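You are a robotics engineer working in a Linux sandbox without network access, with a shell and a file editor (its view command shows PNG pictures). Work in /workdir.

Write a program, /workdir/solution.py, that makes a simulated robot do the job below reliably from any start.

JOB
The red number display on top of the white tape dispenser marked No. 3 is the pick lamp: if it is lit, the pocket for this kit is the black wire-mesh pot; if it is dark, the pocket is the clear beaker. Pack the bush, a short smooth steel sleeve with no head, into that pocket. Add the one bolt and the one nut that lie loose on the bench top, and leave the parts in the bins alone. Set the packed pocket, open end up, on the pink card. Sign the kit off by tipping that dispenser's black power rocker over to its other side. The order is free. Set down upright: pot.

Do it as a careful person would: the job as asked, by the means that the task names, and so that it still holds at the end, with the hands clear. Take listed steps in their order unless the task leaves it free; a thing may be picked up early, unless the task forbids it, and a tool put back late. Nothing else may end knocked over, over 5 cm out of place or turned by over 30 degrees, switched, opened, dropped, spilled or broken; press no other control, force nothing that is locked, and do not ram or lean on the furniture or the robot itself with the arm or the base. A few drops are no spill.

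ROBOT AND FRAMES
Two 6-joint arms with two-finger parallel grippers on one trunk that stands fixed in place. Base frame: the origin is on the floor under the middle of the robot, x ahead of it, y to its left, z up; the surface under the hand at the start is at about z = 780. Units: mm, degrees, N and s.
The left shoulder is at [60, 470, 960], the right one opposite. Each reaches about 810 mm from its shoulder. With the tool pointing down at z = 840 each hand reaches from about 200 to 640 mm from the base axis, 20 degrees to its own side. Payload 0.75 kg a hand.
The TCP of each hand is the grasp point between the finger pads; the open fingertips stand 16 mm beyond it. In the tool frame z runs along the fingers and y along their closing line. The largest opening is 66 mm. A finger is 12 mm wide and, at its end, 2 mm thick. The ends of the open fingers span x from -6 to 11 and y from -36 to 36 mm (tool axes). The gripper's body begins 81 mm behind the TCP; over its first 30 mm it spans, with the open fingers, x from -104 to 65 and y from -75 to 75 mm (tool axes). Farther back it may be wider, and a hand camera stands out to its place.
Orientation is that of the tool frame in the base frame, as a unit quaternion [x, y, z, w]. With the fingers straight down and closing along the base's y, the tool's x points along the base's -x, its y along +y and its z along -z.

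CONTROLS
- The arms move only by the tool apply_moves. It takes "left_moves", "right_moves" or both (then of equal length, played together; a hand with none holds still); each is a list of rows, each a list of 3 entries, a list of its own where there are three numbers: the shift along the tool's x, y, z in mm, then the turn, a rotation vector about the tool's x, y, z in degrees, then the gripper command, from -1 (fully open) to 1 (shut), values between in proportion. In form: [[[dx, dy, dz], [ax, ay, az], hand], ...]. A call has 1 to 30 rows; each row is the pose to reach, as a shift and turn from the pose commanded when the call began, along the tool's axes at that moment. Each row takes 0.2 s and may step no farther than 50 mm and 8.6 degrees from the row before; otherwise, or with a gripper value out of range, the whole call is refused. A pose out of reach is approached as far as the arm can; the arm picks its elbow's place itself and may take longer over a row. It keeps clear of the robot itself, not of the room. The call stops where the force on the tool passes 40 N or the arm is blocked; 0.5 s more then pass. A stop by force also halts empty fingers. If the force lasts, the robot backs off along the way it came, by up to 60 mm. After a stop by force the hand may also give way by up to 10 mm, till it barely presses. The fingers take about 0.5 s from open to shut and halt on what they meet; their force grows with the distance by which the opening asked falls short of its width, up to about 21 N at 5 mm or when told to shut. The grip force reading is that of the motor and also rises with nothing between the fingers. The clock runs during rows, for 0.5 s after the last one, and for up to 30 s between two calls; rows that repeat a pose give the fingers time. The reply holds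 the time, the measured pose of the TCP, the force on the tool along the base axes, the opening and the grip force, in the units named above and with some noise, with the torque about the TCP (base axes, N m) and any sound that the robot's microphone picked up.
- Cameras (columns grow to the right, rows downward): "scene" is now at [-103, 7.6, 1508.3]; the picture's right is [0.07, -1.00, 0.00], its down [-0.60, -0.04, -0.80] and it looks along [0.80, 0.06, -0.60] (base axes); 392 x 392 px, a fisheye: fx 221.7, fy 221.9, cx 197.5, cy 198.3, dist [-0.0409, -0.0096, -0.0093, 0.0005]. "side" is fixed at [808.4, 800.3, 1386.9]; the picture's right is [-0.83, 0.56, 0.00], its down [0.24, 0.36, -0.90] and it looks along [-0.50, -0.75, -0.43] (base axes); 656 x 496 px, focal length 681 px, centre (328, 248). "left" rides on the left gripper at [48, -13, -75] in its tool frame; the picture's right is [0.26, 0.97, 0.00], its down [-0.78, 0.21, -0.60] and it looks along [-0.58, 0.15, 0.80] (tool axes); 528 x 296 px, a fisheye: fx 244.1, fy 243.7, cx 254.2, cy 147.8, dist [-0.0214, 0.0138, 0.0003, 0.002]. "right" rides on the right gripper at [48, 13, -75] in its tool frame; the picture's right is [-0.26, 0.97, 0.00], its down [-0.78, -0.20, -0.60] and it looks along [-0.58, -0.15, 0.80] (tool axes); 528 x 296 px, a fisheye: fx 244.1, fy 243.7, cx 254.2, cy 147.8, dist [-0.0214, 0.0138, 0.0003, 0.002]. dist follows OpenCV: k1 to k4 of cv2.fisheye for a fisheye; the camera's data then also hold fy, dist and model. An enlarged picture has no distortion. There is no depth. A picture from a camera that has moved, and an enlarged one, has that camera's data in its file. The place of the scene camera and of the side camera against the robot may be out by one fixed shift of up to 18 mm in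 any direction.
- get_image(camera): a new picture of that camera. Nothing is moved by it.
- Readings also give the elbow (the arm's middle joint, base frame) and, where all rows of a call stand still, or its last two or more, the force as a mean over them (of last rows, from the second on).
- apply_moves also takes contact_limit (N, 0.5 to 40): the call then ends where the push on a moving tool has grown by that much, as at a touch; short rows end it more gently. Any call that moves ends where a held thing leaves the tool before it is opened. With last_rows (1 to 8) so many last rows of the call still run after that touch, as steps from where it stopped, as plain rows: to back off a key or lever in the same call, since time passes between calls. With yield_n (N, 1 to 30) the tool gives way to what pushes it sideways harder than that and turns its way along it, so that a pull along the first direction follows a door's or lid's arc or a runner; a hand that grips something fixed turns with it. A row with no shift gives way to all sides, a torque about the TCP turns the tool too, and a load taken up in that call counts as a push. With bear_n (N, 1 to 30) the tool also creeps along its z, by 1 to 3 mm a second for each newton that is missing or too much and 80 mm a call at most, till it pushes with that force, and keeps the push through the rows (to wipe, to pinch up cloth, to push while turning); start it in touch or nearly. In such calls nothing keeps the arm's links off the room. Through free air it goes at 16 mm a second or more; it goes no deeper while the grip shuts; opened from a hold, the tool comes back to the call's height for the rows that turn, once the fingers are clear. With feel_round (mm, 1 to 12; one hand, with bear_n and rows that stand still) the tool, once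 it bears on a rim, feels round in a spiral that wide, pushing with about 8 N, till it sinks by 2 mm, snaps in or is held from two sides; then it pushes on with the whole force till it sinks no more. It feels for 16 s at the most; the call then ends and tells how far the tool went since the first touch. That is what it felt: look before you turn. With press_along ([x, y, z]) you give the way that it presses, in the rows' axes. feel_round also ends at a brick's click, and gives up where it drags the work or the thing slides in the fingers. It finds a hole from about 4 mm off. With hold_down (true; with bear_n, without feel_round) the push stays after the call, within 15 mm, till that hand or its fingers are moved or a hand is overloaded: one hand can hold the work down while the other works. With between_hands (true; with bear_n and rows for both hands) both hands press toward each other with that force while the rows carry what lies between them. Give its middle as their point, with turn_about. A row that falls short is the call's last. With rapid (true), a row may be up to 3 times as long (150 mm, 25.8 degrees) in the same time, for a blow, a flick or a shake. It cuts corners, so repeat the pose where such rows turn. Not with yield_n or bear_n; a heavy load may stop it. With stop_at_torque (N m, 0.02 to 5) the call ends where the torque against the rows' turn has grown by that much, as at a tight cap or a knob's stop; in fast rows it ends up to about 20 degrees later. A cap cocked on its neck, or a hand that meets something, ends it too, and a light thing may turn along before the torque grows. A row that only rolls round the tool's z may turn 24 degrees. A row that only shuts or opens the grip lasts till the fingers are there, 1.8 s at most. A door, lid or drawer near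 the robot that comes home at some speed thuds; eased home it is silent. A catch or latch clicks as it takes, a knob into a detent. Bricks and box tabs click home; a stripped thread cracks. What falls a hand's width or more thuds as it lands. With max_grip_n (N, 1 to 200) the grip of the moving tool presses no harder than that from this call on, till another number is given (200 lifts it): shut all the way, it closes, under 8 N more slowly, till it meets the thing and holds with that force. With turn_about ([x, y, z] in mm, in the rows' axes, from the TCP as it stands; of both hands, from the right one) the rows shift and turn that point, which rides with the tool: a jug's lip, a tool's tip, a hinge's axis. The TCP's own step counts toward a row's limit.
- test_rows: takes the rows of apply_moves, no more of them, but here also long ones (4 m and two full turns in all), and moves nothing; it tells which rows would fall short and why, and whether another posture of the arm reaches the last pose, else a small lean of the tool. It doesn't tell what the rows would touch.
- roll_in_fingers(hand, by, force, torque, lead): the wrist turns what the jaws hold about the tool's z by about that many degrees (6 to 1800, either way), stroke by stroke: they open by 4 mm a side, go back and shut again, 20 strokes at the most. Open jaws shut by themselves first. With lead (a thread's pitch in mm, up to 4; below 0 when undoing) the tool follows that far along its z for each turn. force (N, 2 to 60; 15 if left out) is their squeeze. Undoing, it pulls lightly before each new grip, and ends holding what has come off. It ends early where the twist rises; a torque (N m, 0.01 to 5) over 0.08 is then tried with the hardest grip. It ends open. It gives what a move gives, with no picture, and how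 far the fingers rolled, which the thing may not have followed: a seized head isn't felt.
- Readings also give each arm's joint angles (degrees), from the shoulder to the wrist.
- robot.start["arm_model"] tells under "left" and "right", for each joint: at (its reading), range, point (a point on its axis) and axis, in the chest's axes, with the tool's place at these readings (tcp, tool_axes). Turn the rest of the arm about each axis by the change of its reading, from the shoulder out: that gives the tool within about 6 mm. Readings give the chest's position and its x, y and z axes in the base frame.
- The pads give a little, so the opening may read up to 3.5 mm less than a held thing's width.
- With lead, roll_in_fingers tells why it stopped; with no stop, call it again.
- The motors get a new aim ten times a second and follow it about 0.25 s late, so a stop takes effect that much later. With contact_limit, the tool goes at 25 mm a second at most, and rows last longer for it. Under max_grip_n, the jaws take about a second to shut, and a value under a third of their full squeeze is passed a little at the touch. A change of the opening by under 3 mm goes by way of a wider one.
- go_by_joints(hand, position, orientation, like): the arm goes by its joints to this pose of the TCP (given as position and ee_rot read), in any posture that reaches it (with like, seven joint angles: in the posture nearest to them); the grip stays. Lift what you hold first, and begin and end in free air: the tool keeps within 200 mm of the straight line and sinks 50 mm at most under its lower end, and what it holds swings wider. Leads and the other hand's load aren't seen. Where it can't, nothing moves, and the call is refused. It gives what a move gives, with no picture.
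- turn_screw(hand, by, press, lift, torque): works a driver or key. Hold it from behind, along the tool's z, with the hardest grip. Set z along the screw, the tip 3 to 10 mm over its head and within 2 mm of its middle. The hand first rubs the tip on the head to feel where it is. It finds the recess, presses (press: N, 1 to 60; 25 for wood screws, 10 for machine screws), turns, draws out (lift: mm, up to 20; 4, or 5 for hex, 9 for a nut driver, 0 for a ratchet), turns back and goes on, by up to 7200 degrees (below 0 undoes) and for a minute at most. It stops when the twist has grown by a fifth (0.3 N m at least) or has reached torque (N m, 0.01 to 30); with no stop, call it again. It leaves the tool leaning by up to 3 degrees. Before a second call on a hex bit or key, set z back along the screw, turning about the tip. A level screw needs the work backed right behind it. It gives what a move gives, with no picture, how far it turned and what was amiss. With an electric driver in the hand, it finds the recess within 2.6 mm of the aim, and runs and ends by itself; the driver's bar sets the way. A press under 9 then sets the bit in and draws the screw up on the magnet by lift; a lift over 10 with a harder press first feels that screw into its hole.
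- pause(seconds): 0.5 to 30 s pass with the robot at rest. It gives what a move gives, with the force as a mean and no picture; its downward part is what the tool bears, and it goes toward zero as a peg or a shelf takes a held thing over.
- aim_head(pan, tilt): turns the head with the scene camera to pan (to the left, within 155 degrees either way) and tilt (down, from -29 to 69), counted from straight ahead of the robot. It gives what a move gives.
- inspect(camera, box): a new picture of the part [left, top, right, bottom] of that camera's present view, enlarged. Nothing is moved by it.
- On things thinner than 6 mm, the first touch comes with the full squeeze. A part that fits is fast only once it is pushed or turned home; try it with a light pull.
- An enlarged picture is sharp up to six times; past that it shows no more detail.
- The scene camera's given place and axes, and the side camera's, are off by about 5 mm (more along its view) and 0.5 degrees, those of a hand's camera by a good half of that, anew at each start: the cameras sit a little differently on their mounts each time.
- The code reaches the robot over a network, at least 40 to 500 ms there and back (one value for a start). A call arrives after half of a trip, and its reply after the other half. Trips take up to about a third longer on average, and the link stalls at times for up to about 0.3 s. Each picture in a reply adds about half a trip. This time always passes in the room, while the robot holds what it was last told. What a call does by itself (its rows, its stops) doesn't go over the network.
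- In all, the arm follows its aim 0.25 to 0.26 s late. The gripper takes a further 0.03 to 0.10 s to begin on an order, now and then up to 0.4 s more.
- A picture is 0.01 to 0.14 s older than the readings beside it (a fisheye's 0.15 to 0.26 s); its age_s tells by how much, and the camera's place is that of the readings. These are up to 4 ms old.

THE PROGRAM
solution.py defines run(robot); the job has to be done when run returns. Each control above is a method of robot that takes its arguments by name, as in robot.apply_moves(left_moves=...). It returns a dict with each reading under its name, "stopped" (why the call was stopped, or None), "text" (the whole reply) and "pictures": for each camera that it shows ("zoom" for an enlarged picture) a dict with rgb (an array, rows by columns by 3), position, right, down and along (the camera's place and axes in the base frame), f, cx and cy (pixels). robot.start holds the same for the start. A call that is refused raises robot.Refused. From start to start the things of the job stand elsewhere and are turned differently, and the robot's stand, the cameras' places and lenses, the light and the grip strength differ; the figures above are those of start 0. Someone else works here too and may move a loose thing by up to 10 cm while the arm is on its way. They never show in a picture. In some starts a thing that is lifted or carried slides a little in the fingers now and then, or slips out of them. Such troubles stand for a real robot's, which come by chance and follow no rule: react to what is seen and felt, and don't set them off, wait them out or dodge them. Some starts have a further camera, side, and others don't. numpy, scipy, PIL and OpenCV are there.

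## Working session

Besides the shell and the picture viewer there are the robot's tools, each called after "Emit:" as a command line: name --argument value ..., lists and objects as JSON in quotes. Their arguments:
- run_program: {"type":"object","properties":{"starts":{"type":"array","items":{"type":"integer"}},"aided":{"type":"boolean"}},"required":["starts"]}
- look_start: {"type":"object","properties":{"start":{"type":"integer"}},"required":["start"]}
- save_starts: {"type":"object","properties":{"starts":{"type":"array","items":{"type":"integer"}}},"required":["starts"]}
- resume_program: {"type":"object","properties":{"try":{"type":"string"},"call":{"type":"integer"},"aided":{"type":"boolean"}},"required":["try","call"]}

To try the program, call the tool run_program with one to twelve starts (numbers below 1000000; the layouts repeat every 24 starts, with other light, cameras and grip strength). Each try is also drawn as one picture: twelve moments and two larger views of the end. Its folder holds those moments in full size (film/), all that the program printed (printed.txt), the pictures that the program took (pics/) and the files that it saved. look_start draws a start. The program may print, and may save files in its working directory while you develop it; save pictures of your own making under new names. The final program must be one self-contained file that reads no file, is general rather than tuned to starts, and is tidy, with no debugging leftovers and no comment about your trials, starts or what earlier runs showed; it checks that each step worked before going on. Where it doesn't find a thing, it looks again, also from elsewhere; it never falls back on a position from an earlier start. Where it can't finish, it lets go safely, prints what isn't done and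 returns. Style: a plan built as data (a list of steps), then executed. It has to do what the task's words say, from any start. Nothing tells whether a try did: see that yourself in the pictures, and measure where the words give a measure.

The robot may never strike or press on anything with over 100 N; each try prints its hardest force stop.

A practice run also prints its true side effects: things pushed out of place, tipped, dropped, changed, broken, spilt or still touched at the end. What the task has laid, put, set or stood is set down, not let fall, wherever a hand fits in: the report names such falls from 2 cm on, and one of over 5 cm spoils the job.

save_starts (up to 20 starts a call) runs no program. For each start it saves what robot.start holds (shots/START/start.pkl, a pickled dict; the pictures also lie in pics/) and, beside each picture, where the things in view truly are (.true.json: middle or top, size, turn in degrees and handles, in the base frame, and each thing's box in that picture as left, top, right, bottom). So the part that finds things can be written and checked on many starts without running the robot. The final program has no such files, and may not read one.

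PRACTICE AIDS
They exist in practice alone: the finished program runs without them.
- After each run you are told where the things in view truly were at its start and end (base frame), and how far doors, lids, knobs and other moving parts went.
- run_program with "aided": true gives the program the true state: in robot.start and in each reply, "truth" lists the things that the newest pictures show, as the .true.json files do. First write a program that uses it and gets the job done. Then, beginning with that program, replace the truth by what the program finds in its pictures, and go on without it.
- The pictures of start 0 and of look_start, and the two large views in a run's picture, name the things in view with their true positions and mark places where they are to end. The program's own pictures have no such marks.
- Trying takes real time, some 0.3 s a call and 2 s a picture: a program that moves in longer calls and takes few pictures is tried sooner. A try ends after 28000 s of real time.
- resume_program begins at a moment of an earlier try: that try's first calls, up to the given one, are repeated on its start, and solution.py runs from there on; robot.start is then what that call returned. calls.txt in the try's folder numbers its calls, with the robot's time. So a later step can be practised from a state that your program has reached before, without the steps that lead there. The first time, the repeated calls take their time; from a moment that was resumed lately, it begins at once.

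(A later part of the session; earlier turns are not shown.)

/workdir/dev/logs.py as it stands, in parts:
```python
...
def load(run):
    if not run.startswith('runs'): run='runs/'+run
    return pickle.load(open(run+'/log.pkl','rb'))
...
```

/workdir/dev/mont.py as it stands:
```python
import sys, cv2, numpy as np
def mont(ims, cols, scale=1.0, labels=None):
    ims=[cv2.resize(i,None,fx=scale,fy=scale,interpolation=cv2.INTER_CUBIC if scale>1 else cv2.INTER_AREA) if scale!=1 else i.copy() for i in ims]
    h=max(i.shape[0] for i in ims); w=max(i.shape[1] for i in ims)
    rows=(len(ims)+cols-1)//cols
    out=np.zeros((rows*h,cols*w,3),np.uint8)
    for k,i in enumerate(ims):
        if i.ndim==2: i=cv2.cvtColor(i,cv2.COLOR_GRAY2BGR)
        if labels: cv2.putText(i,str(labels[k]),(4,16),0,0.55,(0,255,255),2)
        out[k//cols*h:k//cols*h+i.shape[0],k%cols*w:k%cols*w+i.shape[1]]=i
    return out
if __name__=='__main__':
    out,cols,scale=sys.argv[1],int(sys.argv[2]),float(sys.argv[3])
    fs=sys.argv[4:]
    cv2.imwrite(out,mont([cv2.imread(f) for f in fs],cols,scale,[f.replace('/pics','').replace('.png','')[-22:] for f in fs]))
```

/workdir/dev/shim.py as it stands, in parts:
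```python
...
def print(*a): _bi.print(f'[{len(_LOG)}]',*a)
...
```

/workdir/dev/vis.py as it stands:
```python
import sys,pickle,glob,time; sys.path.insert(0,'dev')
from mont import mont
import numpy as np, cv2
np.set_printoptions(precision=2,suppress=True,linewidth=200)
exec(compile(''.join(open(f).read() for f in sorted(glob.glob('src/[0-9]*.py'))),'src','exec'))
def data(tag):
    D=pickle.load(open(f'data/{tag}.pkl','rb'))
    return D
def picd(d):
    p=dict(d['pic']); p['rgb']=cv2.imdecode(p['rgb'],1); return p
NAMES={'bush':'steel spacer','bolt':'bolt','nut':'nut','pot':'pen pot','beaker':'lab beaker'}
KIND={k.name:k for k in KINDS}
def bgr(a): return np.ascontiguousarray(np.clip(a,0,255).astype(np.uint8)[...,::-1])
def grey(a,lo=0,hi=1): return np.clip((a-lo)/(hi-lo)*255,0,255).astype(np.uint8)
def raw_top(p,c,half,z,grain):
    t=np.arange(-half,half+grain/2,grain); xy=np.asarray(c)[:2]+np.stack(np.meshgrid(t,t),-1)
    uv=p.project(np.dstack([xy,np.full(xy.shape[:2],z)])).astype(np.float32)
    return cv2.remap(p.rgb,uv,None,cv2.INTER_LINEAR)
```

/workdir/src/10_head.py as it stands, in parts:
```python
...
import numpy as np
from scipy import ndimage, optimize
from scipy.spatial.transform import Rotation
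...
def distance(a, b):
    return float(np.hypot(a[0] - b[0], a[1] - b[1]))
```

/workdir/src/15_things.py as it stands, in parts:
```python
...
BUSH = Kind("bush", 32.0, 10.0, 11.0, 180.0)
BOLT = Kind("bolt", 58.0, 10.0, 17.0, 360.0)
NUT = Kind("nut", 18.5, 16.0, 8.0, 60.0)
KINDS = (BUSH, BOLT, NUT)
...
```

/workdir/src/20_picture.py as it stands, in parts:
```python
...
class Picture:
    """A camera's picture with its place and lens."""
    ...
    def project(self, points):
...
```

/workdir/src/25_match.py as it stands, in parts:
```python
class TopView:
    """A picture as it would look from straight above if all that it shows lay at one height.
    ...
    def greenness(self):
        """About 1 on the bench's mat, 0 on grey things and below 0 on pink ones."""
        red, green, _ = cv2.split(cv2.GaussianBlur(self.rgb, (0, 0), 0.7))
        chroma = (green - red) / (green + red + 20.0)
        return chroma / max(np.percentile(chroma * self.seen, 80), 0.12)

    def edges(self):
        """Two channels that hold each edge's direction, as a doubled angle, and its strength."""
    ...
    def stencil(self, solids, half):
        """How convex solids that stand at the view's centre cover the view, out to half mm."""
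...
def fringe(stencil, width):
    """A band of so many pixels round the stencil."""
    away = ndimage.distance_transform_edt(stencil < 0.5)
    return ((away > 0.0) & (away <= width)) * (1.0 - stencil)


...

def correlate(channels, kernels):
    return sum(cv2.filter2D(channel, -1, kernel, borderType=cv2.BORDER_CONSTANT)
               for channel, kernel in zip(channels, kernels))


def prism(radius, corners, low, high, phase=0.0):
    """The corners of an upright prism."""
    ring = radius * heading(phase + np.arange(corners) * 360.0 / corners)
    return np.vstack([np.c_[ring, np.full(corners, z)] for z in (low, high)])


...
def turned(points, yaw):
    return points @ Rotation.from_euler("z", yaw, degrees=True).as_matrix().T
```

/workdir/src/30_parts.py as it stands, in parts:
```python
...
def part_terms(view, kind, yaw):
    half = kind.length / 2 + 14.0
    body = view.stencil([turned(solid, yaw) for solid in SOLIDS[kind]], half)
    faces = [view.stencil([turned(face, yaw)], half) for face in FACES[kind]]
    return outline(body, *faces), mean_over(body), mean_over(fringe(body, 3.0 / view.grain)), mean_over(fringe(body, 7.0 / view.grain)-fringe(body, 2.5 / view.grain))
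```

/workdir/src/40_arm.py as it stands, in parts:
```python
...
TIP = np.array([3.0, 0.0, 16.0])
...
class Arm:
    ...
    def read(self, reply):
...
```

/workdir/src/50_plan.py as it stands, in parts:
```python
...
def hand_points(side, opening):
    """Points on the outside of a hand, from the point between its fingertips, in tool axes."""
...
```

```bash
cd /workdir; cat > dev/t3.py <<'E'
exec(open('dev/vis.py').read())
d=data('tile')[101]; p=Picture(picd(d))
def T(n,f,k=5):
    t=time.process_time()
    for _ in range(k): r=f()
    print(n,round((time.process_time()-t)/k*1000,1),'ms'); return r
v=T('view',lambda:TopView(p,(410,30),210,785,1.0)); ed=T('edges',v.edges); g=T('green',v.greenness)
o,ki,kf,k2=T('terms',lambda:part_terms(v,BOLT,30.))
print(ki.dtype,kf.dtype,o[0].dtype,g.dtype,ki.shape)
T('corr',lambda:correlate(ed,o))
T('corr64',lambda:correlate([g],[ki-kf]))
F=np.dstack(ed+[g]).astype(np.float32); K=np.dstack(o+[ki-kf]).astype(np.float32)
T('match',lambda:cv2.matchTemplate(F,K,cv2.TM_CCORR))
from scipy import fft
S=T('fft',lambda:fft.rfft2(F.transpose(2,0,1),(432,432)))
T('fftk',lambda:fft.irfft2((S*fft.rfft2(K.transpose(2,0,1),(432,432)).conj()).sum(0)))
w=TopView(p,(410,30),49,785,0.6); T('terms.6',lambda:part_terms(w,BOLT,30.)); T('stencil',lambda:w.stencil(SOLIDS[BOLT],43))
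E
python3 dev/t3.py
```

```text
view 25.0 ms
edges 16.5 ms
green 4.5 ms
terms 2.2 ms
float32 float32 float32 float32 (87, 87)
corr 104.7 ms
corr64 52.3 ms
match 53.8 ms
fft 8.5 ms
fftk 9.3 ms
terms.6 5.6 ms
stencil 0.4 ms
```

```bash
cd /workdir; kill -- -$(cat /tmp/bash_jobs.1000/1d112c4af4b7/pid); sed -i 's/from scipy import ndimage, optimize/from scipy import fft, ndimage/' src/10_head.py
python3 - <<'E'
s=open('/workdir/src/25_match.py').read()
i=s.index('def correlate'); j=s.index('def prism')
s=s[:i]+'''class Matcher:
    """Slides sets of kernels over a set of channels and adds up what they measure."""

    def __init__(self, *channels):
        self.size = len(channels[0])
        self.padded = [fft.next_fast_len(self.size, real=True)] * 2
        self.spectra = fft.rfft2(np.float32(channels), self.padded)

    def scores(self, *kernels):
        """The score at each place; it is 0 where the kernels would reach beyond the channels."""
        spectrum = (self.spectra * fft.rfft2(np.float32(kernels), self.padded).conj()).sum(axis=0)
        span = self.size - len(kernels[0]) + 1
        return np.pad(fft.irfft2(spectrum, self.padded)[:span, :span], len(kernels[0]) // 2)


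'''+s[j:]
open('/workdir/src/25_match.py','w').write(s)
E
cat > dev/t2.py <<'E'
exec(open('dev/vis.py').read())
cv2.setNumThreads(1)
D=[d for d in data('tile') if d['run']>='011']
rows=[]
part=int(sys.argv[1])
for j,d in list(enumerate(D))[part::2]:
    p=Picture(picd(d))
    ray=p.axes@np.r_[(p.size/2-p.centre)/p.focal,1]; c=p.position+ray*(785-p.position[2])/ray[2]
    v=TopView(p,c,230,785,1.0); ed=v.edges(); g=v.greenness(); st=np.clip(1-np.abs(g),0,1)*v.seen
    R,G,_=cv2.split(v.rgb); ref=max(np.percentile((G-R)/(G+R+20)*v.seen,80),.12)
    M=Matcher(*ed,st)
    for kind in KINDS:
        yaws=np.arange(0,kind.period,{BOLT:6,BUSH:10,NUT:15}[kind]); best=None
        for yaw in yaws:
            o,ki,kf,k2=part_terms(v,kind,yaw)
            s=M.scores(*o,0.3*(ki-kf))
            if best is None: best=s; by=np.full(s.shape,yaw)
            else: by[s>best]=yaw; best=np.maximum(best,s)
        best*=cv2.erode(v.seen,np.ones((int(kind.length)+8,)*2))
        for _ in range(5):
            k=np.unravel_index(best.argmax(),best.shape); xy=v.centre+v.offsets[k]
            best[np.linalg.norm(v.offsets-v.offsets[k],axis=2)<20]=-1
            w=TopView(p,xy,kind.length/2+19,785,0.6); e2=w.edges(); 
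            red,green,blue=cv2.split(cv2.GaussianBlur(w.rgb,(0,0),0.7)); ch=(green-red)/(green+red+20)
            s2=np.clip(1-np.abs(ch/ref),0,1); b2=np.hypot(*e2); bb=None; M2=Matcher(*e2,s2)
            for yaw in by[k]+np.array([-4,-2,0,2,4])*(2 if kind is NUT else 1):
                o,ki,kf,k2=part_terms(w,kind,yaw)
                s=M2.scores(*o,0.3*(ki-kf))
                q=np.unravel_index(s.argmax(),s.shape)
                if bb is None or s[q]>bb[0]: bb=(s[q],q,yaw,o,ki,kf,k2)
            _,q,yaw,o,ki,kf,k2=bb
            gr=w.rgb.mean(2); h=len(ki)//2
            def at(a,b): return float((a[q[0]-h:q[0]+h+1,q[1]-h:q[1]+h+1]*b).sum())
            if min(q)<h: continue
            cb=np.abs(blue-red)/(blue+red+20)
            f=[at(e2[0],o[0])+at(e2[1],o[1])]+[at(a,b) for a,b in((s2,ki),(s2,kf),(s2,k2),(b2,ki),(b2,k2),(gr,ki),(gr,k2),(cb,ki))]
            rows.append(dict(j=j,run=d['run'],i=d['i'],kind=kind.name,xy=w.centre+w.offsets[q],yaw=yaw,f=np.array(f),T=d['T'],eye=p.position,im=w.rgb.astype(np.uint8)))
pickle.dump(rows,open(f'data/cand{part}.pkl','wb'))
E
time (OMP_NUM_THREADS=1 python3 dev/t2.py 0 & OMP_NUM_THREADS=1 python3 dev/t2.py 1; wait)
```

```text
real	3m17.889s
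user	6m6.457s
sys	0m10.056s
```

```bash
cd /workdir; cat > dev/t4.py <<'E'
exec(open('dev/vis.py').read())
R=pickle.load(open('data/cand0.pkl','rb'))+pickle.load(open('data/cand1.pkl','rb'))
def segd(p,a,b):
    t=np.clip((p-a)@(b-a)/((b-a)@(b-a)),0,1); return np.linalg.norm(p-a-t*(b-a))
for r in R:
    T=r['T']; lab='false'
    pot=np.array(T['pen pot']['centre'][:2]); eye=r['eye']
    top=eye[:2]+(pot-eye[:2])*(eye[2]-785)/(eye[2]-878)
    for k in KINDS:
        t=T[NAMES[k.name]]; c=np.array(t['centre'][:2])
        if distance(c,pot)<38: continue
        if distance(c,r['xy'])<(26 if k.name==r['kind'] else 22+k.length/2): lab='true' if k.name==r['kind'] else ('other' if lab=='false' else lab)
    if lab=='false' and segd(r['xy'],pot,top)<62: lab='pot'
    r['lab']=lab
    f=r['f']; r['s']=f[0]+0.3*(f[1]-f[2])
if __name__=='__main__':
  ims=[];lb=[]
  for k in KINDS:
    for lab in('true','other','pot','false'):
        X=[r for r in R if r['kind']==k.name and r['lab']==lab]; s=np.array([r['s'] for r in X])
        print(k.name,lab,len(X),np.percentile(s,[0,5,25,50,95,100]), np.median([r['f'] for r in X],0))
    X=sorted([r for r in R if r['kind']==k.name and r['lab']=='true'],key=lambda r:r['s'])[:12]+sorted([r for r in R if r['kind']==k.name and r['lab']=='false'],key=lambda r:-r['s'])[:72:3]
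    for r in X: ims.append(cv2.resize(bgr(r['im']),(140,140))); lb.append('%s%.2f'%(r['lab'][0],r['s']))
  cv2.imwrite('view/a.png',mont(ims,12,1,lb))
E
python3 dev/t4.py
```

```text
bush true 42 [0.43 0.45 0.49 0.51 0.56 0.63] [  0.39   0.65   0.27   0.07   0.35   0.17 127.14  91.92   0.05]
bush other 73 [0.3  0.34 0.41 0.47 0.53 0.54] [  0.35   0.76   0.34   0.19   0.46   0.22 143.89  95.7    0.04]
bush pot 99 [0.23 0.25 0.29 0.32 0.4  0.44] [  0.29   0.7    0.57   0.43   0.28   0.31 179.35 112.39   0.05]
bush false 1146 [0.19 0.25 0.32 0.34 0.41 0.48] [  0.29   0.7    0.55   0.43   0.18   0.2  171.24 121.37   0.05]
bolt true 47 [0.33 0.38 0.49 0.56 0.63 0.65] [  0.38   0.77   0.18   0.08   0.46   0.19 151.46  88.33   0.03]
bolt other 31 [0.25 0.26 0.28 0.32 0.38 0.39] [  0.22   0.43   0.11   0.05   0.26   0.13 123.83  99.29   0.09]
bolt pot 155 [0.19 0.22 0.24 0.27 0.35 0.37] [  0.26   0.65   0.54   0.47   0.37   0.31 116.95  99.     0.05]
bolt false 1127 [0.16 0.21 0.26 0.28 0.35 0.41] [  0.23   0.64   0.49   0.37   0.2    0.17 162.65 119.89   0.05]
nut true 49 [0.58 0.6  0.61 0.64 0.7  0.71] [  0.49   0.82   0.24   0.09   0.42   0.17 153.53 103.47   0.03]
nut other 83 [0.12 0.16 0.19 0.21 0.24 0.25] [  0.11   0.58   0.22   0.16   0.36   0.2  120.48  97.18   0.06]
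nut pot 167 [0.13 0.15 0.19 0.21 0.36 0.38] [  0.16   0.86   0.67   0.62   0.35   0.34 108.14  98.72   0.03]
nut false 1061 [0.1  0.14 0.17 0.19 0.3  0.33] [  0.14   0.69   0.53   0.41   0.22   0.19 158.99 113.34   0.04]
```

View /workdir/view/a.png

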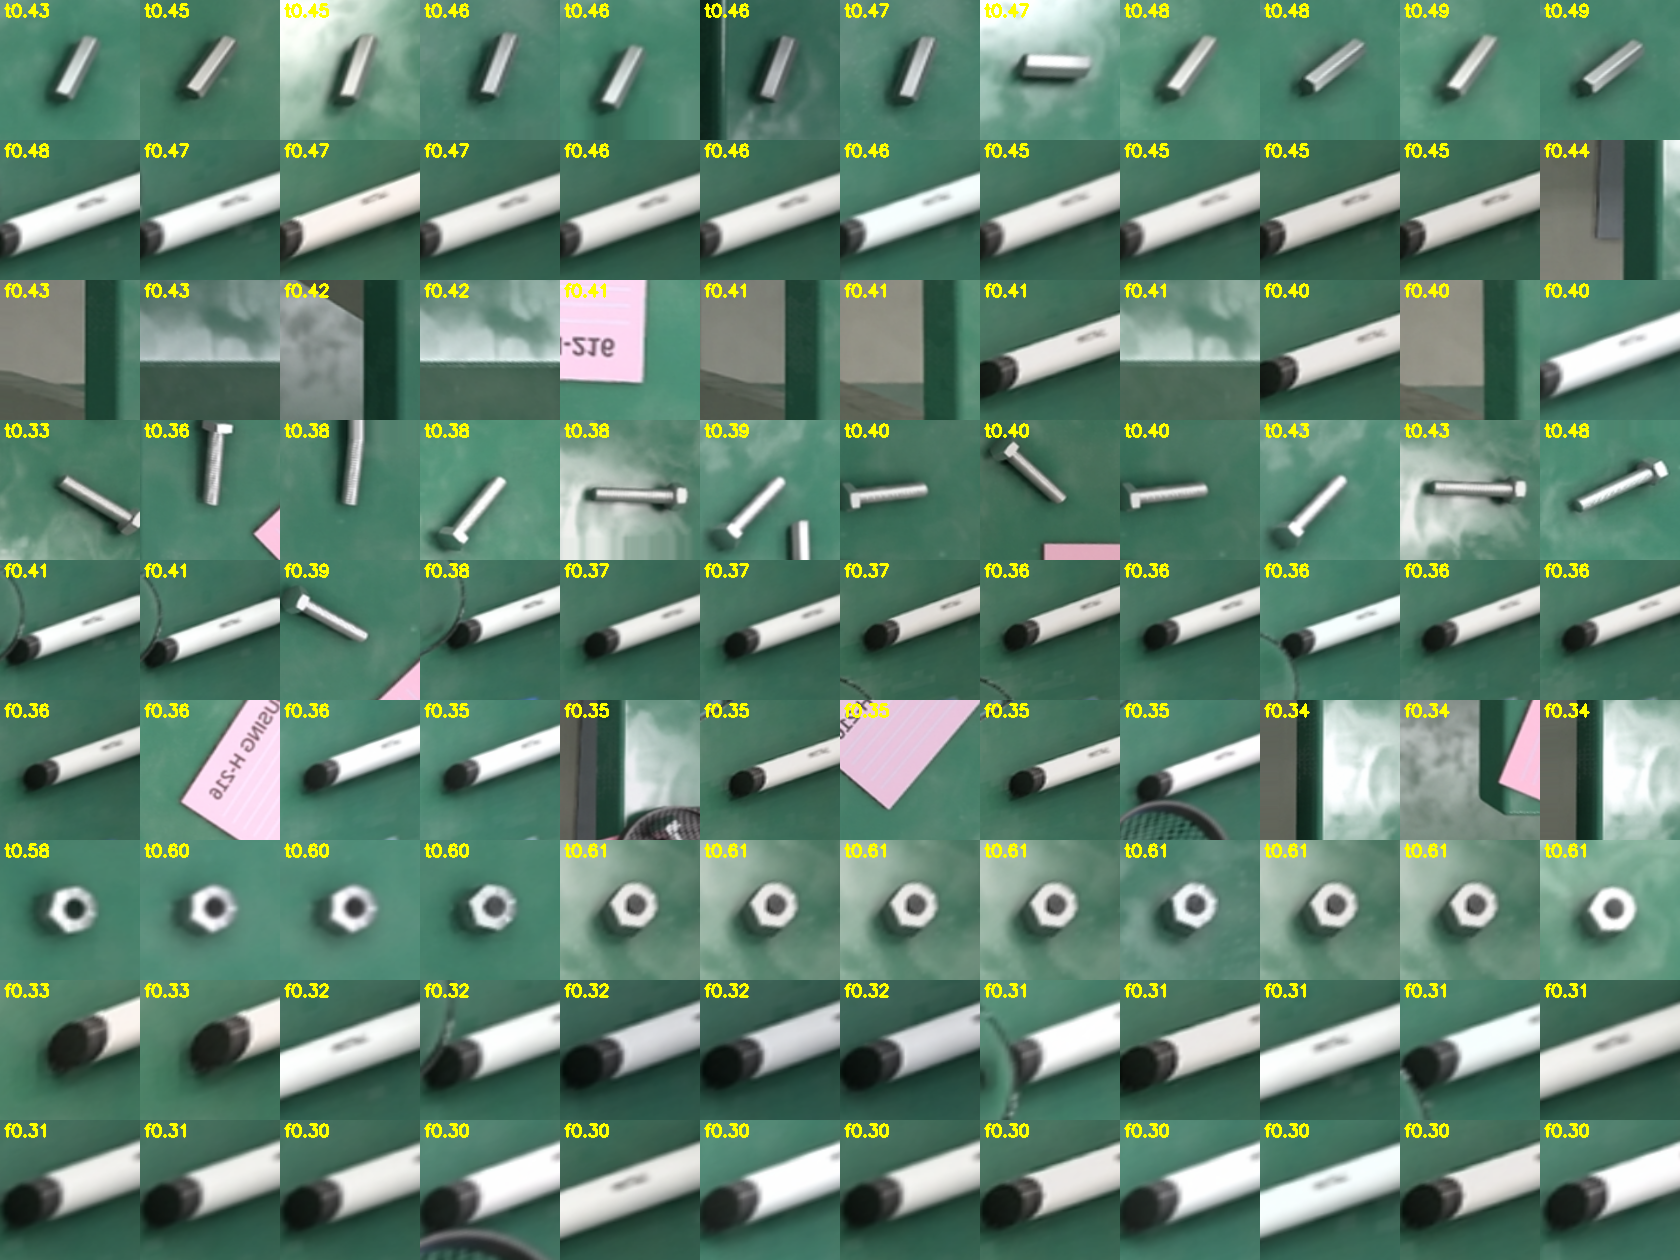

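```bash
cd /workdir; cat > dev/t5.py <<'E'
__name__='x'
exec(open('dev/t4.py').read())
# keep the best true candidate per picture and kind
best={}
for r in R:
    if r['lab']=='true':
        k=(r['j'],r['kind'])
        if k not in best or r['s']>best[k]['s']: best[k]=r
R=[r for r in R if r['lab'] in('false','pot')]+list(best.values())
from scipy.optimize import minimize
names='edge s_in s_fr s_out b_in b_out g_in g_out cb'.split()
def rep(w):
    for k in KINDS:
        out=[]
        for lab in('true','pot','false'):
            s=np.array([r['f']@w for r in R if r['kind']==k.name and r['lab']==lab]); out.append(np.sort(s)[:5] if lab=='true' else -np.sort(-s)[:4])
        print(k.name,*out,np.median([r['f']@w for r in R if r['kind']==k.name and r['lab']=='true']).round(2))
for k in KINDS:
    X=[r for r in R if r['kind']==k.name]; F=np.array([r['f'] for r in X])[:,[0,1,2,3,4,5]]; y=np.array([r['lab']=='true' for r in X])*2-1
    wt=np.where(y>0,10,1)
    f=lambda w:(wt*np.logaddexp(0,-y*(F@w[:-1]+w[-1]))).sum()+0.02*(w[:-1]**2).sum()
    w=minimize(f,np.zeros(7)).x; print(k.name,dict(zip(names,w[:-1].round(1))),w[-1])
for w in([1,.3,-.3,0,0,0],[1,.3,0,-.3,.5,-.5],[1,.3,0,-.3,1,-1],[1,.2,0,-.2,.7,-1],[1,.3,0,-.3,.7,-.7]):
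    print(w); rep(np.r_[w,0,0,0])
E
python3 dev/t5.py
```

```text
bush {'edge': np.float64(33.4), 's_in': np.float64(9.6), 's_fr': np.float64(-6.6), 's_out': np.float64(-8.3), 'b_in': np.float64(19.8), 'b_out': np.float64(-3.1)} -19.02487750446733
bolt {'edge': np.float64(21.4), 's_in': np.float64(9.0), 's_fr': np.float64(-11.9), 's_out': np.float64(1.6), 'b_in': np.float64(22.4), 'b_out': np.float64(-9.3)} -15.571104644328624
nut {'edge': np.float64(24.6), 's_in': np.float64(6.2), 's_fr': np.float64(-8.3), 's_out': np.float64(-3.7), 'b_in': np.float64(7.3), 'b_out': np.float64(-1.6)} -10.849611716995822
[1, 0.3, -0.3, 0, 0, 0]
bush [0.43 0.45 0.45 0.46 0.46] [0.44 0.43 0.42 0.41] [0.48 0.48 0.47 0.47] 0.51
bolt [0.38 0.38 0.43 0.48 0.5 ] [0.37 0.37 0.37 0.35] [0.41 0.41 0.41 0.41] 0.57
nut [0.58 0.6  0.6  0.6  0.61] [0.38 0.36 0.36 0.36] [0.33 0.33 0.33 0.33] 0.64
[1, 0.3, 0, -0.3, 0.5, -0.5]
bush [0.54 0.56 0.58 0.58 0.58] [0.46 0.46 0.44 0.44] [0.54 0.54 0.54 0.54] 0.67
bolt [0.5  0.51 0.55 0.59 0.61] [0.45 0.43 0.43 0.42] [0.51 0.5  0.5  0.5 ] 0.72
nut [0.69 0.7  0.7  0.7  0.7 ] [0.47 0.47 0.47 0.46] [0.45 0.45 0.45 0.45] 0.8
[1, 0.3, 0, -0.3, 1, -1]
bush [0.6  0.64 0.67 0.67 0.67] [0.5  0.49 0.49 0.46] [0.68 0.68 0.68 0.68] 0.76
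bolt [0.62 0.63 0.66 0.67 0.71] [0.5 0.5 0.5 0.5] [0.6  0.58 0.56 0.53] 0.84
nut [0.77 0.77 0.77 0.77 0.77] [0.56 0.55 0.55 0.54] [0.53 0.53 0.53 0.53] 0.94
[1, 0.2, 0, -0.2, 0.7, -1]
bush [0.47 0.5  0.51 0.51 0.52] [0.37 0.37 0.36 0.35] [0.52 0.52 0.52 0.52] 0.6
bolt [0.47 0.47 0.5  0.51 0.52] [0.38 0.37 0.37 0.36] [0.45 0.44 0.43 0.4 ] 0.64
nut [0.62 0.62 0.62 0.62 0.62] [0.41 0.4  0.4  0.4 ] [0.36 0.36 0.36 0.36] 0.74
[1, 0.3, 0, -0.3, 0.7, -0.7]
bush [0.56 0.59 0.62 0.62 0.62] [0.48 0.46 0.46 0.44] [0.6  0.6  0.6  0.59] 0.7
bolt [0.55 0.56 0.6  0.62 0.65] [0.47 0.46 0.45 0.45] [0.55 0.51 0.51 0.51] 0.77
nut [0.73 0.73 0.73 0.73 0.73] [0.5 0.5 0.5 0.5] [0.48 0.48 0.48 0.48] 0.86
```

```bash
cd /workdir; cat > dev/t6.py <<'E'
__name__='x'
exec(open('dev/t4.py').read())
cv2.setNumThreads(1)
best={}
for r in R:
    if r['lab']=='true':
        k=(r['j'],r['kind'])
        if k not in best or r['s']>best[k]['s']: best[k]=r
w0=np.array([1,.3,0,-.3,.7,-.7,0,0,0])
R=[r for r in R if r['lab'] in('false','pot','other') and r['f']@w0>0.33]+list(best.values())
D=[d for d in data('tile') if d['run']>='011']
print(len(R))
for r in R:
    kind=KIND[r['kind']]; p=Picture(picd(D[r['j']]))
    w=TopView(p,r['xy'],kind.length/2+14,785,0.6); e=w.edges(); busy=np.hypot(*e)
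    r['cut']=w.seen[np.linalg.norm(w.offsets,axis=2)<kind.length/2+6].mean()<1
    red,green,blue=cv2.split(cv2.GaussianBlur(w.rgb,(0,0),0.7)); ch=(green-red)/(green+red+20)
    R_,G_,_=cv2.split(p.rgb.astype(float)); g=ch/max(np.percentile((G_-R_)/(G_+R_+20),80),.12); st=np.clip(np.minimum(1-g,1.2+3*g),0,1)
    half=kind.length/2+14
    body=w.stencil([turned(s,r['yaw']) for s in SOLIDS[kind]],half); faces=[w.stencil([turned(f,r['yaw'])],half) for f in FACES[kind]]
    K=np.zeros((3,*body.shape))
    for s in [body]+faces:
        dy,dx=np.gradient(cv2.GaussianBlur(s,(0,0),0.5)); m=np.hypot(dx,dy)+1e-6; K+=[(dx*dx-dy*dy)/m,2*dx*dy/m,m]
    rr=(w.offsets**2).sum(2); f=[]
    fr=fringe(body,3/.6); out=fringe(body,8/.6)-fringe(body,2.5/.6)
    for W in(1,rr,rr**2):
        def av(a,k): return (a*k*W).sum()/(k*W).sum()
        f+=[((e[0]*K[0]+e[1]*K[1])*W).sum()/(K[2]*W).sum(),av(st,body),av(st,fr),av(st,out),av(busy,body),av(busy,out)]
    r['g']=np.array(f); r.pop('T')
pickle.dump(R,open('data/cand2.pkl','wb'))
E
cat > dev/t7.py <<'E'
exec(open('dev/vis.py').read())
from scipy.optimize import minimize
R=[r for r in pickle.load(open('data/cand2.pkl','rb')) if not r['cut']]
def rep(w):
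    for k in KINDS:
        out=[]
        for lab in('true','other','pot','false'):
            s=np.array([r['g']@w for r in R if r['kind']==k.name and r['lab']==lab]); out.append(np.sort(s)[:4] if lab=='true' else -np.sort(-s)[:3])
        print('  ',k.name,*out,np.median([r['g']@w for r in R if r['kind']==k.name and r['lab']=='true']).round(2))
for o in(0,6,12):
  for w in([1,.3,-.3,0,0,0],[1,.3,0,-.3,.7,-.7],[1,.4,-.4,0,.7,-.3],[1,.3,-.3,0,.5,-.5]):
    W=np.zeros(18); W[o:o+6]=w; print(o,w); rep(W)
for k in KINDS[:2]:
    X=[r for r in R if r['kind']==k.name]; F=np.array([r['g'] for r in X]); y=np.array([r['lab']=='true' for r in X])*2-1
    wt=np.where(y>0,10,1)
    f=lambda w:(wt*np.logaddexp(0,-y*(F@w[:-1]+w[-1]))).sum()+0.1*(w[:-1]**2).sum()
    w=minimize(f,np.zeros(19)).x; print(k.name,w[:-1].round(1).reshape(3,6),w[-1]); rep(w[:-1]/w[[0,6,12]].sum())
E
python3 dev/t6.py; python3 dev/t7.py
```

```text
1961
0 [1, 0.3, -0.3, 0, 0, 0]
   bush [0.43 0.45 0.45 0.46] [0.53 0.53 0.53] [0.43 0.43 0.41] [0.48 0.48 0.47] 0.51
   bolt [0.43 0.48 0.5  0.5 ] [0.38 0.38 0.38] [0.37 0.37 0.37] [0.41 0.41 0.41] 0.57
   nut [0.58 0.59 0.6  0.6 ] [0.25 0.24 0.24] [0.4  0.36 0.36] [0.33 0.33 0.33] 0.63
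0 [1, 0.3, 0, -0.3, 0.7, -0.7]
   bush [0.57 0.6  0.62 0.62] [0.78 0.78 0.78] [0.46 0.46 0.45] [0.6  0.59 0.59] 0.71
   bolt [0.61 0.62 0.65 0.69] [0.49 0.49 0.49] [0.46 0.46 0.46] [0.56 0.52 0.51] 0.78
   nut [0.73 0.73 0.73 0.73] [0.4 0.4 0.4] [0.5 0.5 0.5] [0.49 0.49 0.49] 0.86
0 [1, 0.4, -0.4, 0, 0.7, -0.3]
   bush [0.66 0.66 0.68 0.68] [0.9 0.9 0.9] [0.65 0.64 0.62] [0.66 0.66 0.66] 0.74
   bolt [0.71 0.76 0.78 0.79] [0.58 0.56 0.55] [0.62 0.61 0.61] [0.63 0.59 0.59] 0.9
   nut [0.84 0.84 0.84 0.84] [0.49 0.48 0.48] [0.63 0.59 0.59] [0.56 0.56 0.55] 0.93
0 [1, 0.3, -0.3, 0, 0.5, -0.5]
   bush [0.53 0.54 0.54 0.54] [0.69 0.69 0.68] [0.46 0.44 0.44] [0.52 0.52 0.52] 0.61
   bolt [0.55 0.59 0.62 0.62] [0.45 0.45 0.44] [0.44 0.44 0.44] [0.49 0.44 0.44] 0.7
   nut [0.68 0.68 0.68 0.68] [0.34 0.33 0.33] [0.45 0.44 0.44] [0.4 0.4 0.4] 0.76
6 [1, 0.3, -0.3, 0, 0, 0]
   bush [0.35 0.36 0.36 0.39] [0.45 0.45 0.45] [0.39 0.34 0.33] [0.39 0.39 0.39] 0.46
   bolt [0.35 0.35 0.35 0.37] [0.45 0.4  0.3 ] [0.36 0.35 0.34] [0.35 0.35 0.34] 0.46
   nut [0.49 0.49 0.52 0.52] [0.23 0.22 0.22] [0.36 0.34 0.34] [0.39 0.38 0.38] 0.55
6 [1, 0.3, 0, -0.3, 0.7, -0.7]
   bush [0.49 0.52 0.54 0.55] [0.65 0.65 0.65] [0.4  0.39 0.38] [0.52 0.48 0.48] 0.68
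   bolt [0.42 0.49 0.49 0.52] [0.64 0.54 0.41] [0.43 0.43 0.43] [0.47 0.47 0.47] 0.64
   nut [0.63 0.63 0.63 0.63] [0.38 0.38 0.37] [0.46 0.46 0.46] [0.5  0.49 0.49] 0.76
6 [1, 0.4, -0.4, 0, 0.7, -0.3]
   bush [0.57 0.59 0.59 0.6 ] [0.76 0.76 0.75] [0.61 0.55 0.55] [0.59 0.54 0.54] 0.71
   bolt [0.58 0.58 0.58 0.6 ] [0.75 0.61 0.45] [0.59 0.58 0.58] [0.55 0.54 0.54] 0.74
   nut [0.75 0.75 0.75 0.75] [0.48 0.47 0.46] [0.6  0.57 0.57] [0.56 0.55 0.55] 0.83
6 [1, 0.3, -0.3, 0, 0.5, -0.5]
   bush [0.45 0.45 0.47 0.48] [0.56 0.55 0.55] [0.43 0.36 0.35] [0.46 0.42 0.42] 0.58
   bolt [0.42 0.43 0.44 0.46] [0.57 0.48 0.36] [0.41 0.4  0.4 ] [0.39 0.39 0.39] 0.58
   nut [0.6 0.6 0.6 0.6] [0.32 0.31 0.31] [0.42 0.41 0.4 ] [0.42 0.41 0.41] 0.68
12 [1, 0.3, -0.3, 0, 0, 0]
   bush [0.29 0.32 0.34 0.35] [0.4  0.4  0.39] [0.37 0.33 0.32] [0.38 0.38 0.38] 0.44
   bolt [0.29 0.29 0.31 0.32] [0.52 0.45 0.28] [0.39 0.39 0.37] [0.33 0.33 0.33] 0.43
   nut [0.41 0.43 0.45 0.46] [0.25 0.24 0.24] [0.32 0.32 0.31] [0.4  0.4  0.39] 0.5
12 [1, 0.3, 0, -0.3, 0.7, -0.7]
   bush [0.44 0.45 0.5  0.51] [0.6  0.58 0.58] [0.4 0.4 0.4] [0.53 0.48 0.48] 0.66
   bolt [0.33 0.41 0.41 0.44] [0.74 0.6  0.38] [0.5  0.46 0.46] [0.45 0.44 0.42] 0.61
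   nut [0.56 0.56 0.56 0.56] [0.41 0.41 0.37] [0.44 0.43 0.43] [0.53 0.49 0.49] 0.68
12 [1, 0.4, -0.4, 0, 0.7, -0.3]
   bush [0.52 0.52 0.57 0.58] [0.68 0.67 0.67] [0.6  0.52 0.49] [0.62 0.6  0.6 ] 0.71
   bolt [0.49 0.5  0.5  0.52] [0.84 0.67 0.41] [0.63 0.62 0.6 ] [0.49 0.48 0.48] 0.69
   nut [0.66 0.66 0.68 0.68] [0.51 0.5  0.46] [0.54 0.54 0.52] [0.59 0.57 0.56] 0.75
12 [1, 0.3, -0.3, 0, 0.5, -0.5]
   bush [0.39 0.4  0.45 0.45] [0.51 0.49 0.48] [0.42 0.37 0.34] [0.48 0.46 0.46] 0.58
   bolt [0.35 0.36 0.36 0.39] [0.66 0.53 0.34] [0.45 0.44 0.42] [0.34 0.34 0.34] 0.55
   nut [0.53 0.53 0.54 0.54] [0.35 0.34 0.31] [0.39 0.39 0.36] [0.45 0.43 0.43] 0.61
bush [[ 7.8  9.7  3.4  3.2  3.7 -0.9]
 [ 8.1  0.4 -3.7 -0.5  2.6 -4.1]
 [ 9.8 -5.6 -7.9 -2.8  1.4 -5.9]] -9.401580141976337
   bush [0.36 0.39 0.4  0.43] [0.36 0.35 0.34] [0.26 0.26 0.25] [0.37 0.33 0.33] 0.5
   bolt [0.37 0.38 0.41 0.43] [0.36 0.35 0.34] [0.36 0.34 0.33] [0.32 0.32 0.32] 0.5
   nut [0.53 0.54 0.54 0.54] [0.29 0.29 0.29] [0.32 0.32 0.32] [0.3 0.3 0.3] 0.6
bolt [[ 8.3  6.7 -3.9 -1.2  7.1 -1.5]
 [ 5.6  2.4 -3.2 -0.6  4.5 -1.6]
 [ 5.  -0.1 -3.6 -0.5  3.2 -1.7]] -11.529255695390516
   bush [0.54 0.61 0.66 0.67] [0.86 0.86 0.86] [0.56 0.54 0.53] [0.63 0.6  0.6 ] 0.78
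   bolt [0.65 0.66 0.68 0.73] [0.63 0.54 0.54] [0.61 0.57 0.55] [0.52 0.52 0.51] 0.88
   nut [0.78 0.78 0.78 0.78] [0.53 0.53 0.53] [0.56 0.5  0.5 ] [0.53 0.53 0.53] 0.94
```

```bash
cd /workdir; cat > dev/t8.py <<'E'
exec(open('dev/vis.py').read())
R=[r for r in pickle.load(open('data/cand2.pkl','rb')) if not r['cut']]
D=[d for d in data('tile') if d['run']>='011']
for r in R:
    kind=KIND[r['kind']]; p=Picture(picd(D[r['j']]))
    w=TopView(p,r['xy'],kind.length/2+16,785,0.6); half=kind.length/2+16
    sm=cv2.GaussianBlur(w.rgb,(0,0),0.7); dx,dy=(cv2.Sobel(sm,-1,o,1-o,scale=.125) for o in(1,0)); E=(dx*dx+dy*dy).mean(2)
    body=w.stencil([turned(s,r['yaw']) for s in SOLIDS[kind]],half)
    inn=body+fringe(body,1.5/.6); f=[]
    for a,b in((3,8),(3,13)):
        out=fringe(body,b/.6)-fringe(body,a/.6)
        f.append((E*out).sum()/((E*out).sum()+(E*inn).sum()))
    r['h']=np.array(f)
pickle.dump(R,open('data/cand3.pkl','wb'))
def rep(fn):
    for k in KINDS:
        out=[]
        for lab in('true','other','pot','false'):
            s=np.array([fn(r) for r in R if r['kind']==k.name and r['lab']==lab]); out.append(np.sort(s)[:4] if lab=='true' else -np.sort(-s)[:3])
        print('  ',k.name,*out,np.median([fn(r) for r in R if r['kind']==k.name and r['lab']=='true']).round(2))
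for i in(0,1):
    print(i); rep(lambda r:1-r['h'][i])
    print(i); rep(lambda r:(1-r['h'][i])*(r['g'][:6]@[1,.3,-.3,0,0,0]))
    print(i); rep(lambda r:-.3*r['h'][i]+(r['g'][:6]@[1,.3,-.3,0,0,0]))
E
python3 dev/t8.py
```

```text
0
   bush [0.95 0.95 0.96 0.96] [0.9 0.9 0.9] [0.81 0.81 0.81] [0.85 0.85 0.85] 0.98
   bolt [0.79 0.86 0.87 0.92] [0.99 0.99 0.99] [0.85 0.83 0.81] [0.9  0.89 0.89] 0.96
   nut [0.97 0.97 0.97 0.97] [0.88 0.86 0.86] [0.94 0.92 0.9 ] [0.83 0.83 0.82] 0.99
0
   bush [0.42 0.44 0.44 0.45] [0.48 0.47 0.47] [0.29 0.28 0.26] [0.36 0.36 0.36] 0.5
   bolt [0.4  0.4  0.42 0.45] [0.37 0.37 0.37] [0.28 0.28 0.28] [0.34 0.31 0.31] 0.55
   nut [0.58 0.58 0.58 0.58] [0.21 0.2  0.2 ] [0.32 0.32 0.32] [0.26 0.26 0.26] 0.63
0
   bush [0.43 0.44 0.44 0.45] [0.5  0.5  0.49] [0.33 0.33 0.29] [0.38 0.38 0.38] 0.5
   bolt [0.41 0.44 0.44 0.48] [0.37 0.37 0.37] [0.3 0.3 0.3] [0.35 0.33 0.33] 0.56
   nut [0.58 0.59 0.59 0.59] [0.2  0.19 0.19] [0.34 0.33 0.33] [0.26 0.26 0.26] 0.63
1
   bush [0.92 0.93 0.94 0.94] [0.82 0.82 0.82] [0.69 0.68 0.62] [0.74 0.73 0.73] 0.97
   bolt [0.77 0.77 0.83 0.89] [0.98 0.98 0.98] [0.68 0.65 0.64] [0.86 0.82 0.81] 0.96
   nut [0.96 0.96 0.96 0.96] [0.81 0.78 0.77] [0.84 0.78 0.71] [0.69 0.69 0.69] 0.99
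1
   bush [0.42 0.43 0.43 0.43] [0.43 0.43 0.43] [0.21 0.2  0.2 ] [0.3 0.3 0.3] 0.5
   bolt [0.37 0.39 0.39 0.43] [0.37 0.37 0.37] [0.2 0.2 0.2] [0.34 0.27 0.27] 0.55
   nut [0.58 0.58 0.58 0.58] [0.18 0.18 0.18] [0.26 0.26 0.24] [0.22 0.22 0.22] 0.62
1
   bush [0.42 0.44 0.44 0.45] [0.47 0.47 0.47] [0.27 0.27 0.25] [0.34 0.34 0.34] 0.5
   bolt [0.4  0.41 0.44 0.47] [0.37 0.37 0.37] [0.23 0.23 0.23] [0.35 0.3  0.3 ] 0.56
   nut [0.58 0.59 0.59 0.59] [0.17 0.17 0.17] [0.26 0.26 0.26] [0.22 0.22 0.22] 0.63
```

```bash
cd /workdir; cat > dev/t9.py <<'E'
exec(open('dev/vis.py').read())
def tool(d):
    s=d['cam']; return np.array(d['state'][s+'_position']),Rotation.from_quat(d['state'][s+'_ee_rot']).as_matrix(),d['state'][s+'_opening']
ims=[];lb=[]
F=data('fingers')
def overlay(d):
    p=Picture(picd(d)); im=bgr(p.rgb); tcp,ax,op=tool(d)
    P=hand_points(d['cam'],max(op,0)); P=P[:15*16]; P=P[P[:,2]>-85]
    for sgn in(-1,1):
        Q=P[np.arange(len(P))%2==(sgn>0)]
        uv=p.project(tcp+(Q+TIP)@ax.T)
        for u in uv: cv2.circle(im,tuple(np.clip(u,-3000,3000).astype(int)),2,(0,0,255) if sgn>0 else (0,255,255),-1)
    return im
for d in F[20:26]: ims.append(overlay(d)); lb.append(d['run'])
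for d in data('part')[200:203]: ims.append(overlay(d)); lb.append(d['run'])
cv2.imwrite('view/a.png',np.vstack([mont(ims,3,1,lb),mont([overlay(d) for d in data('cup')[150:156]],3,1)]))
E
python3 dev/t9.py
```

```text
(no output)
```

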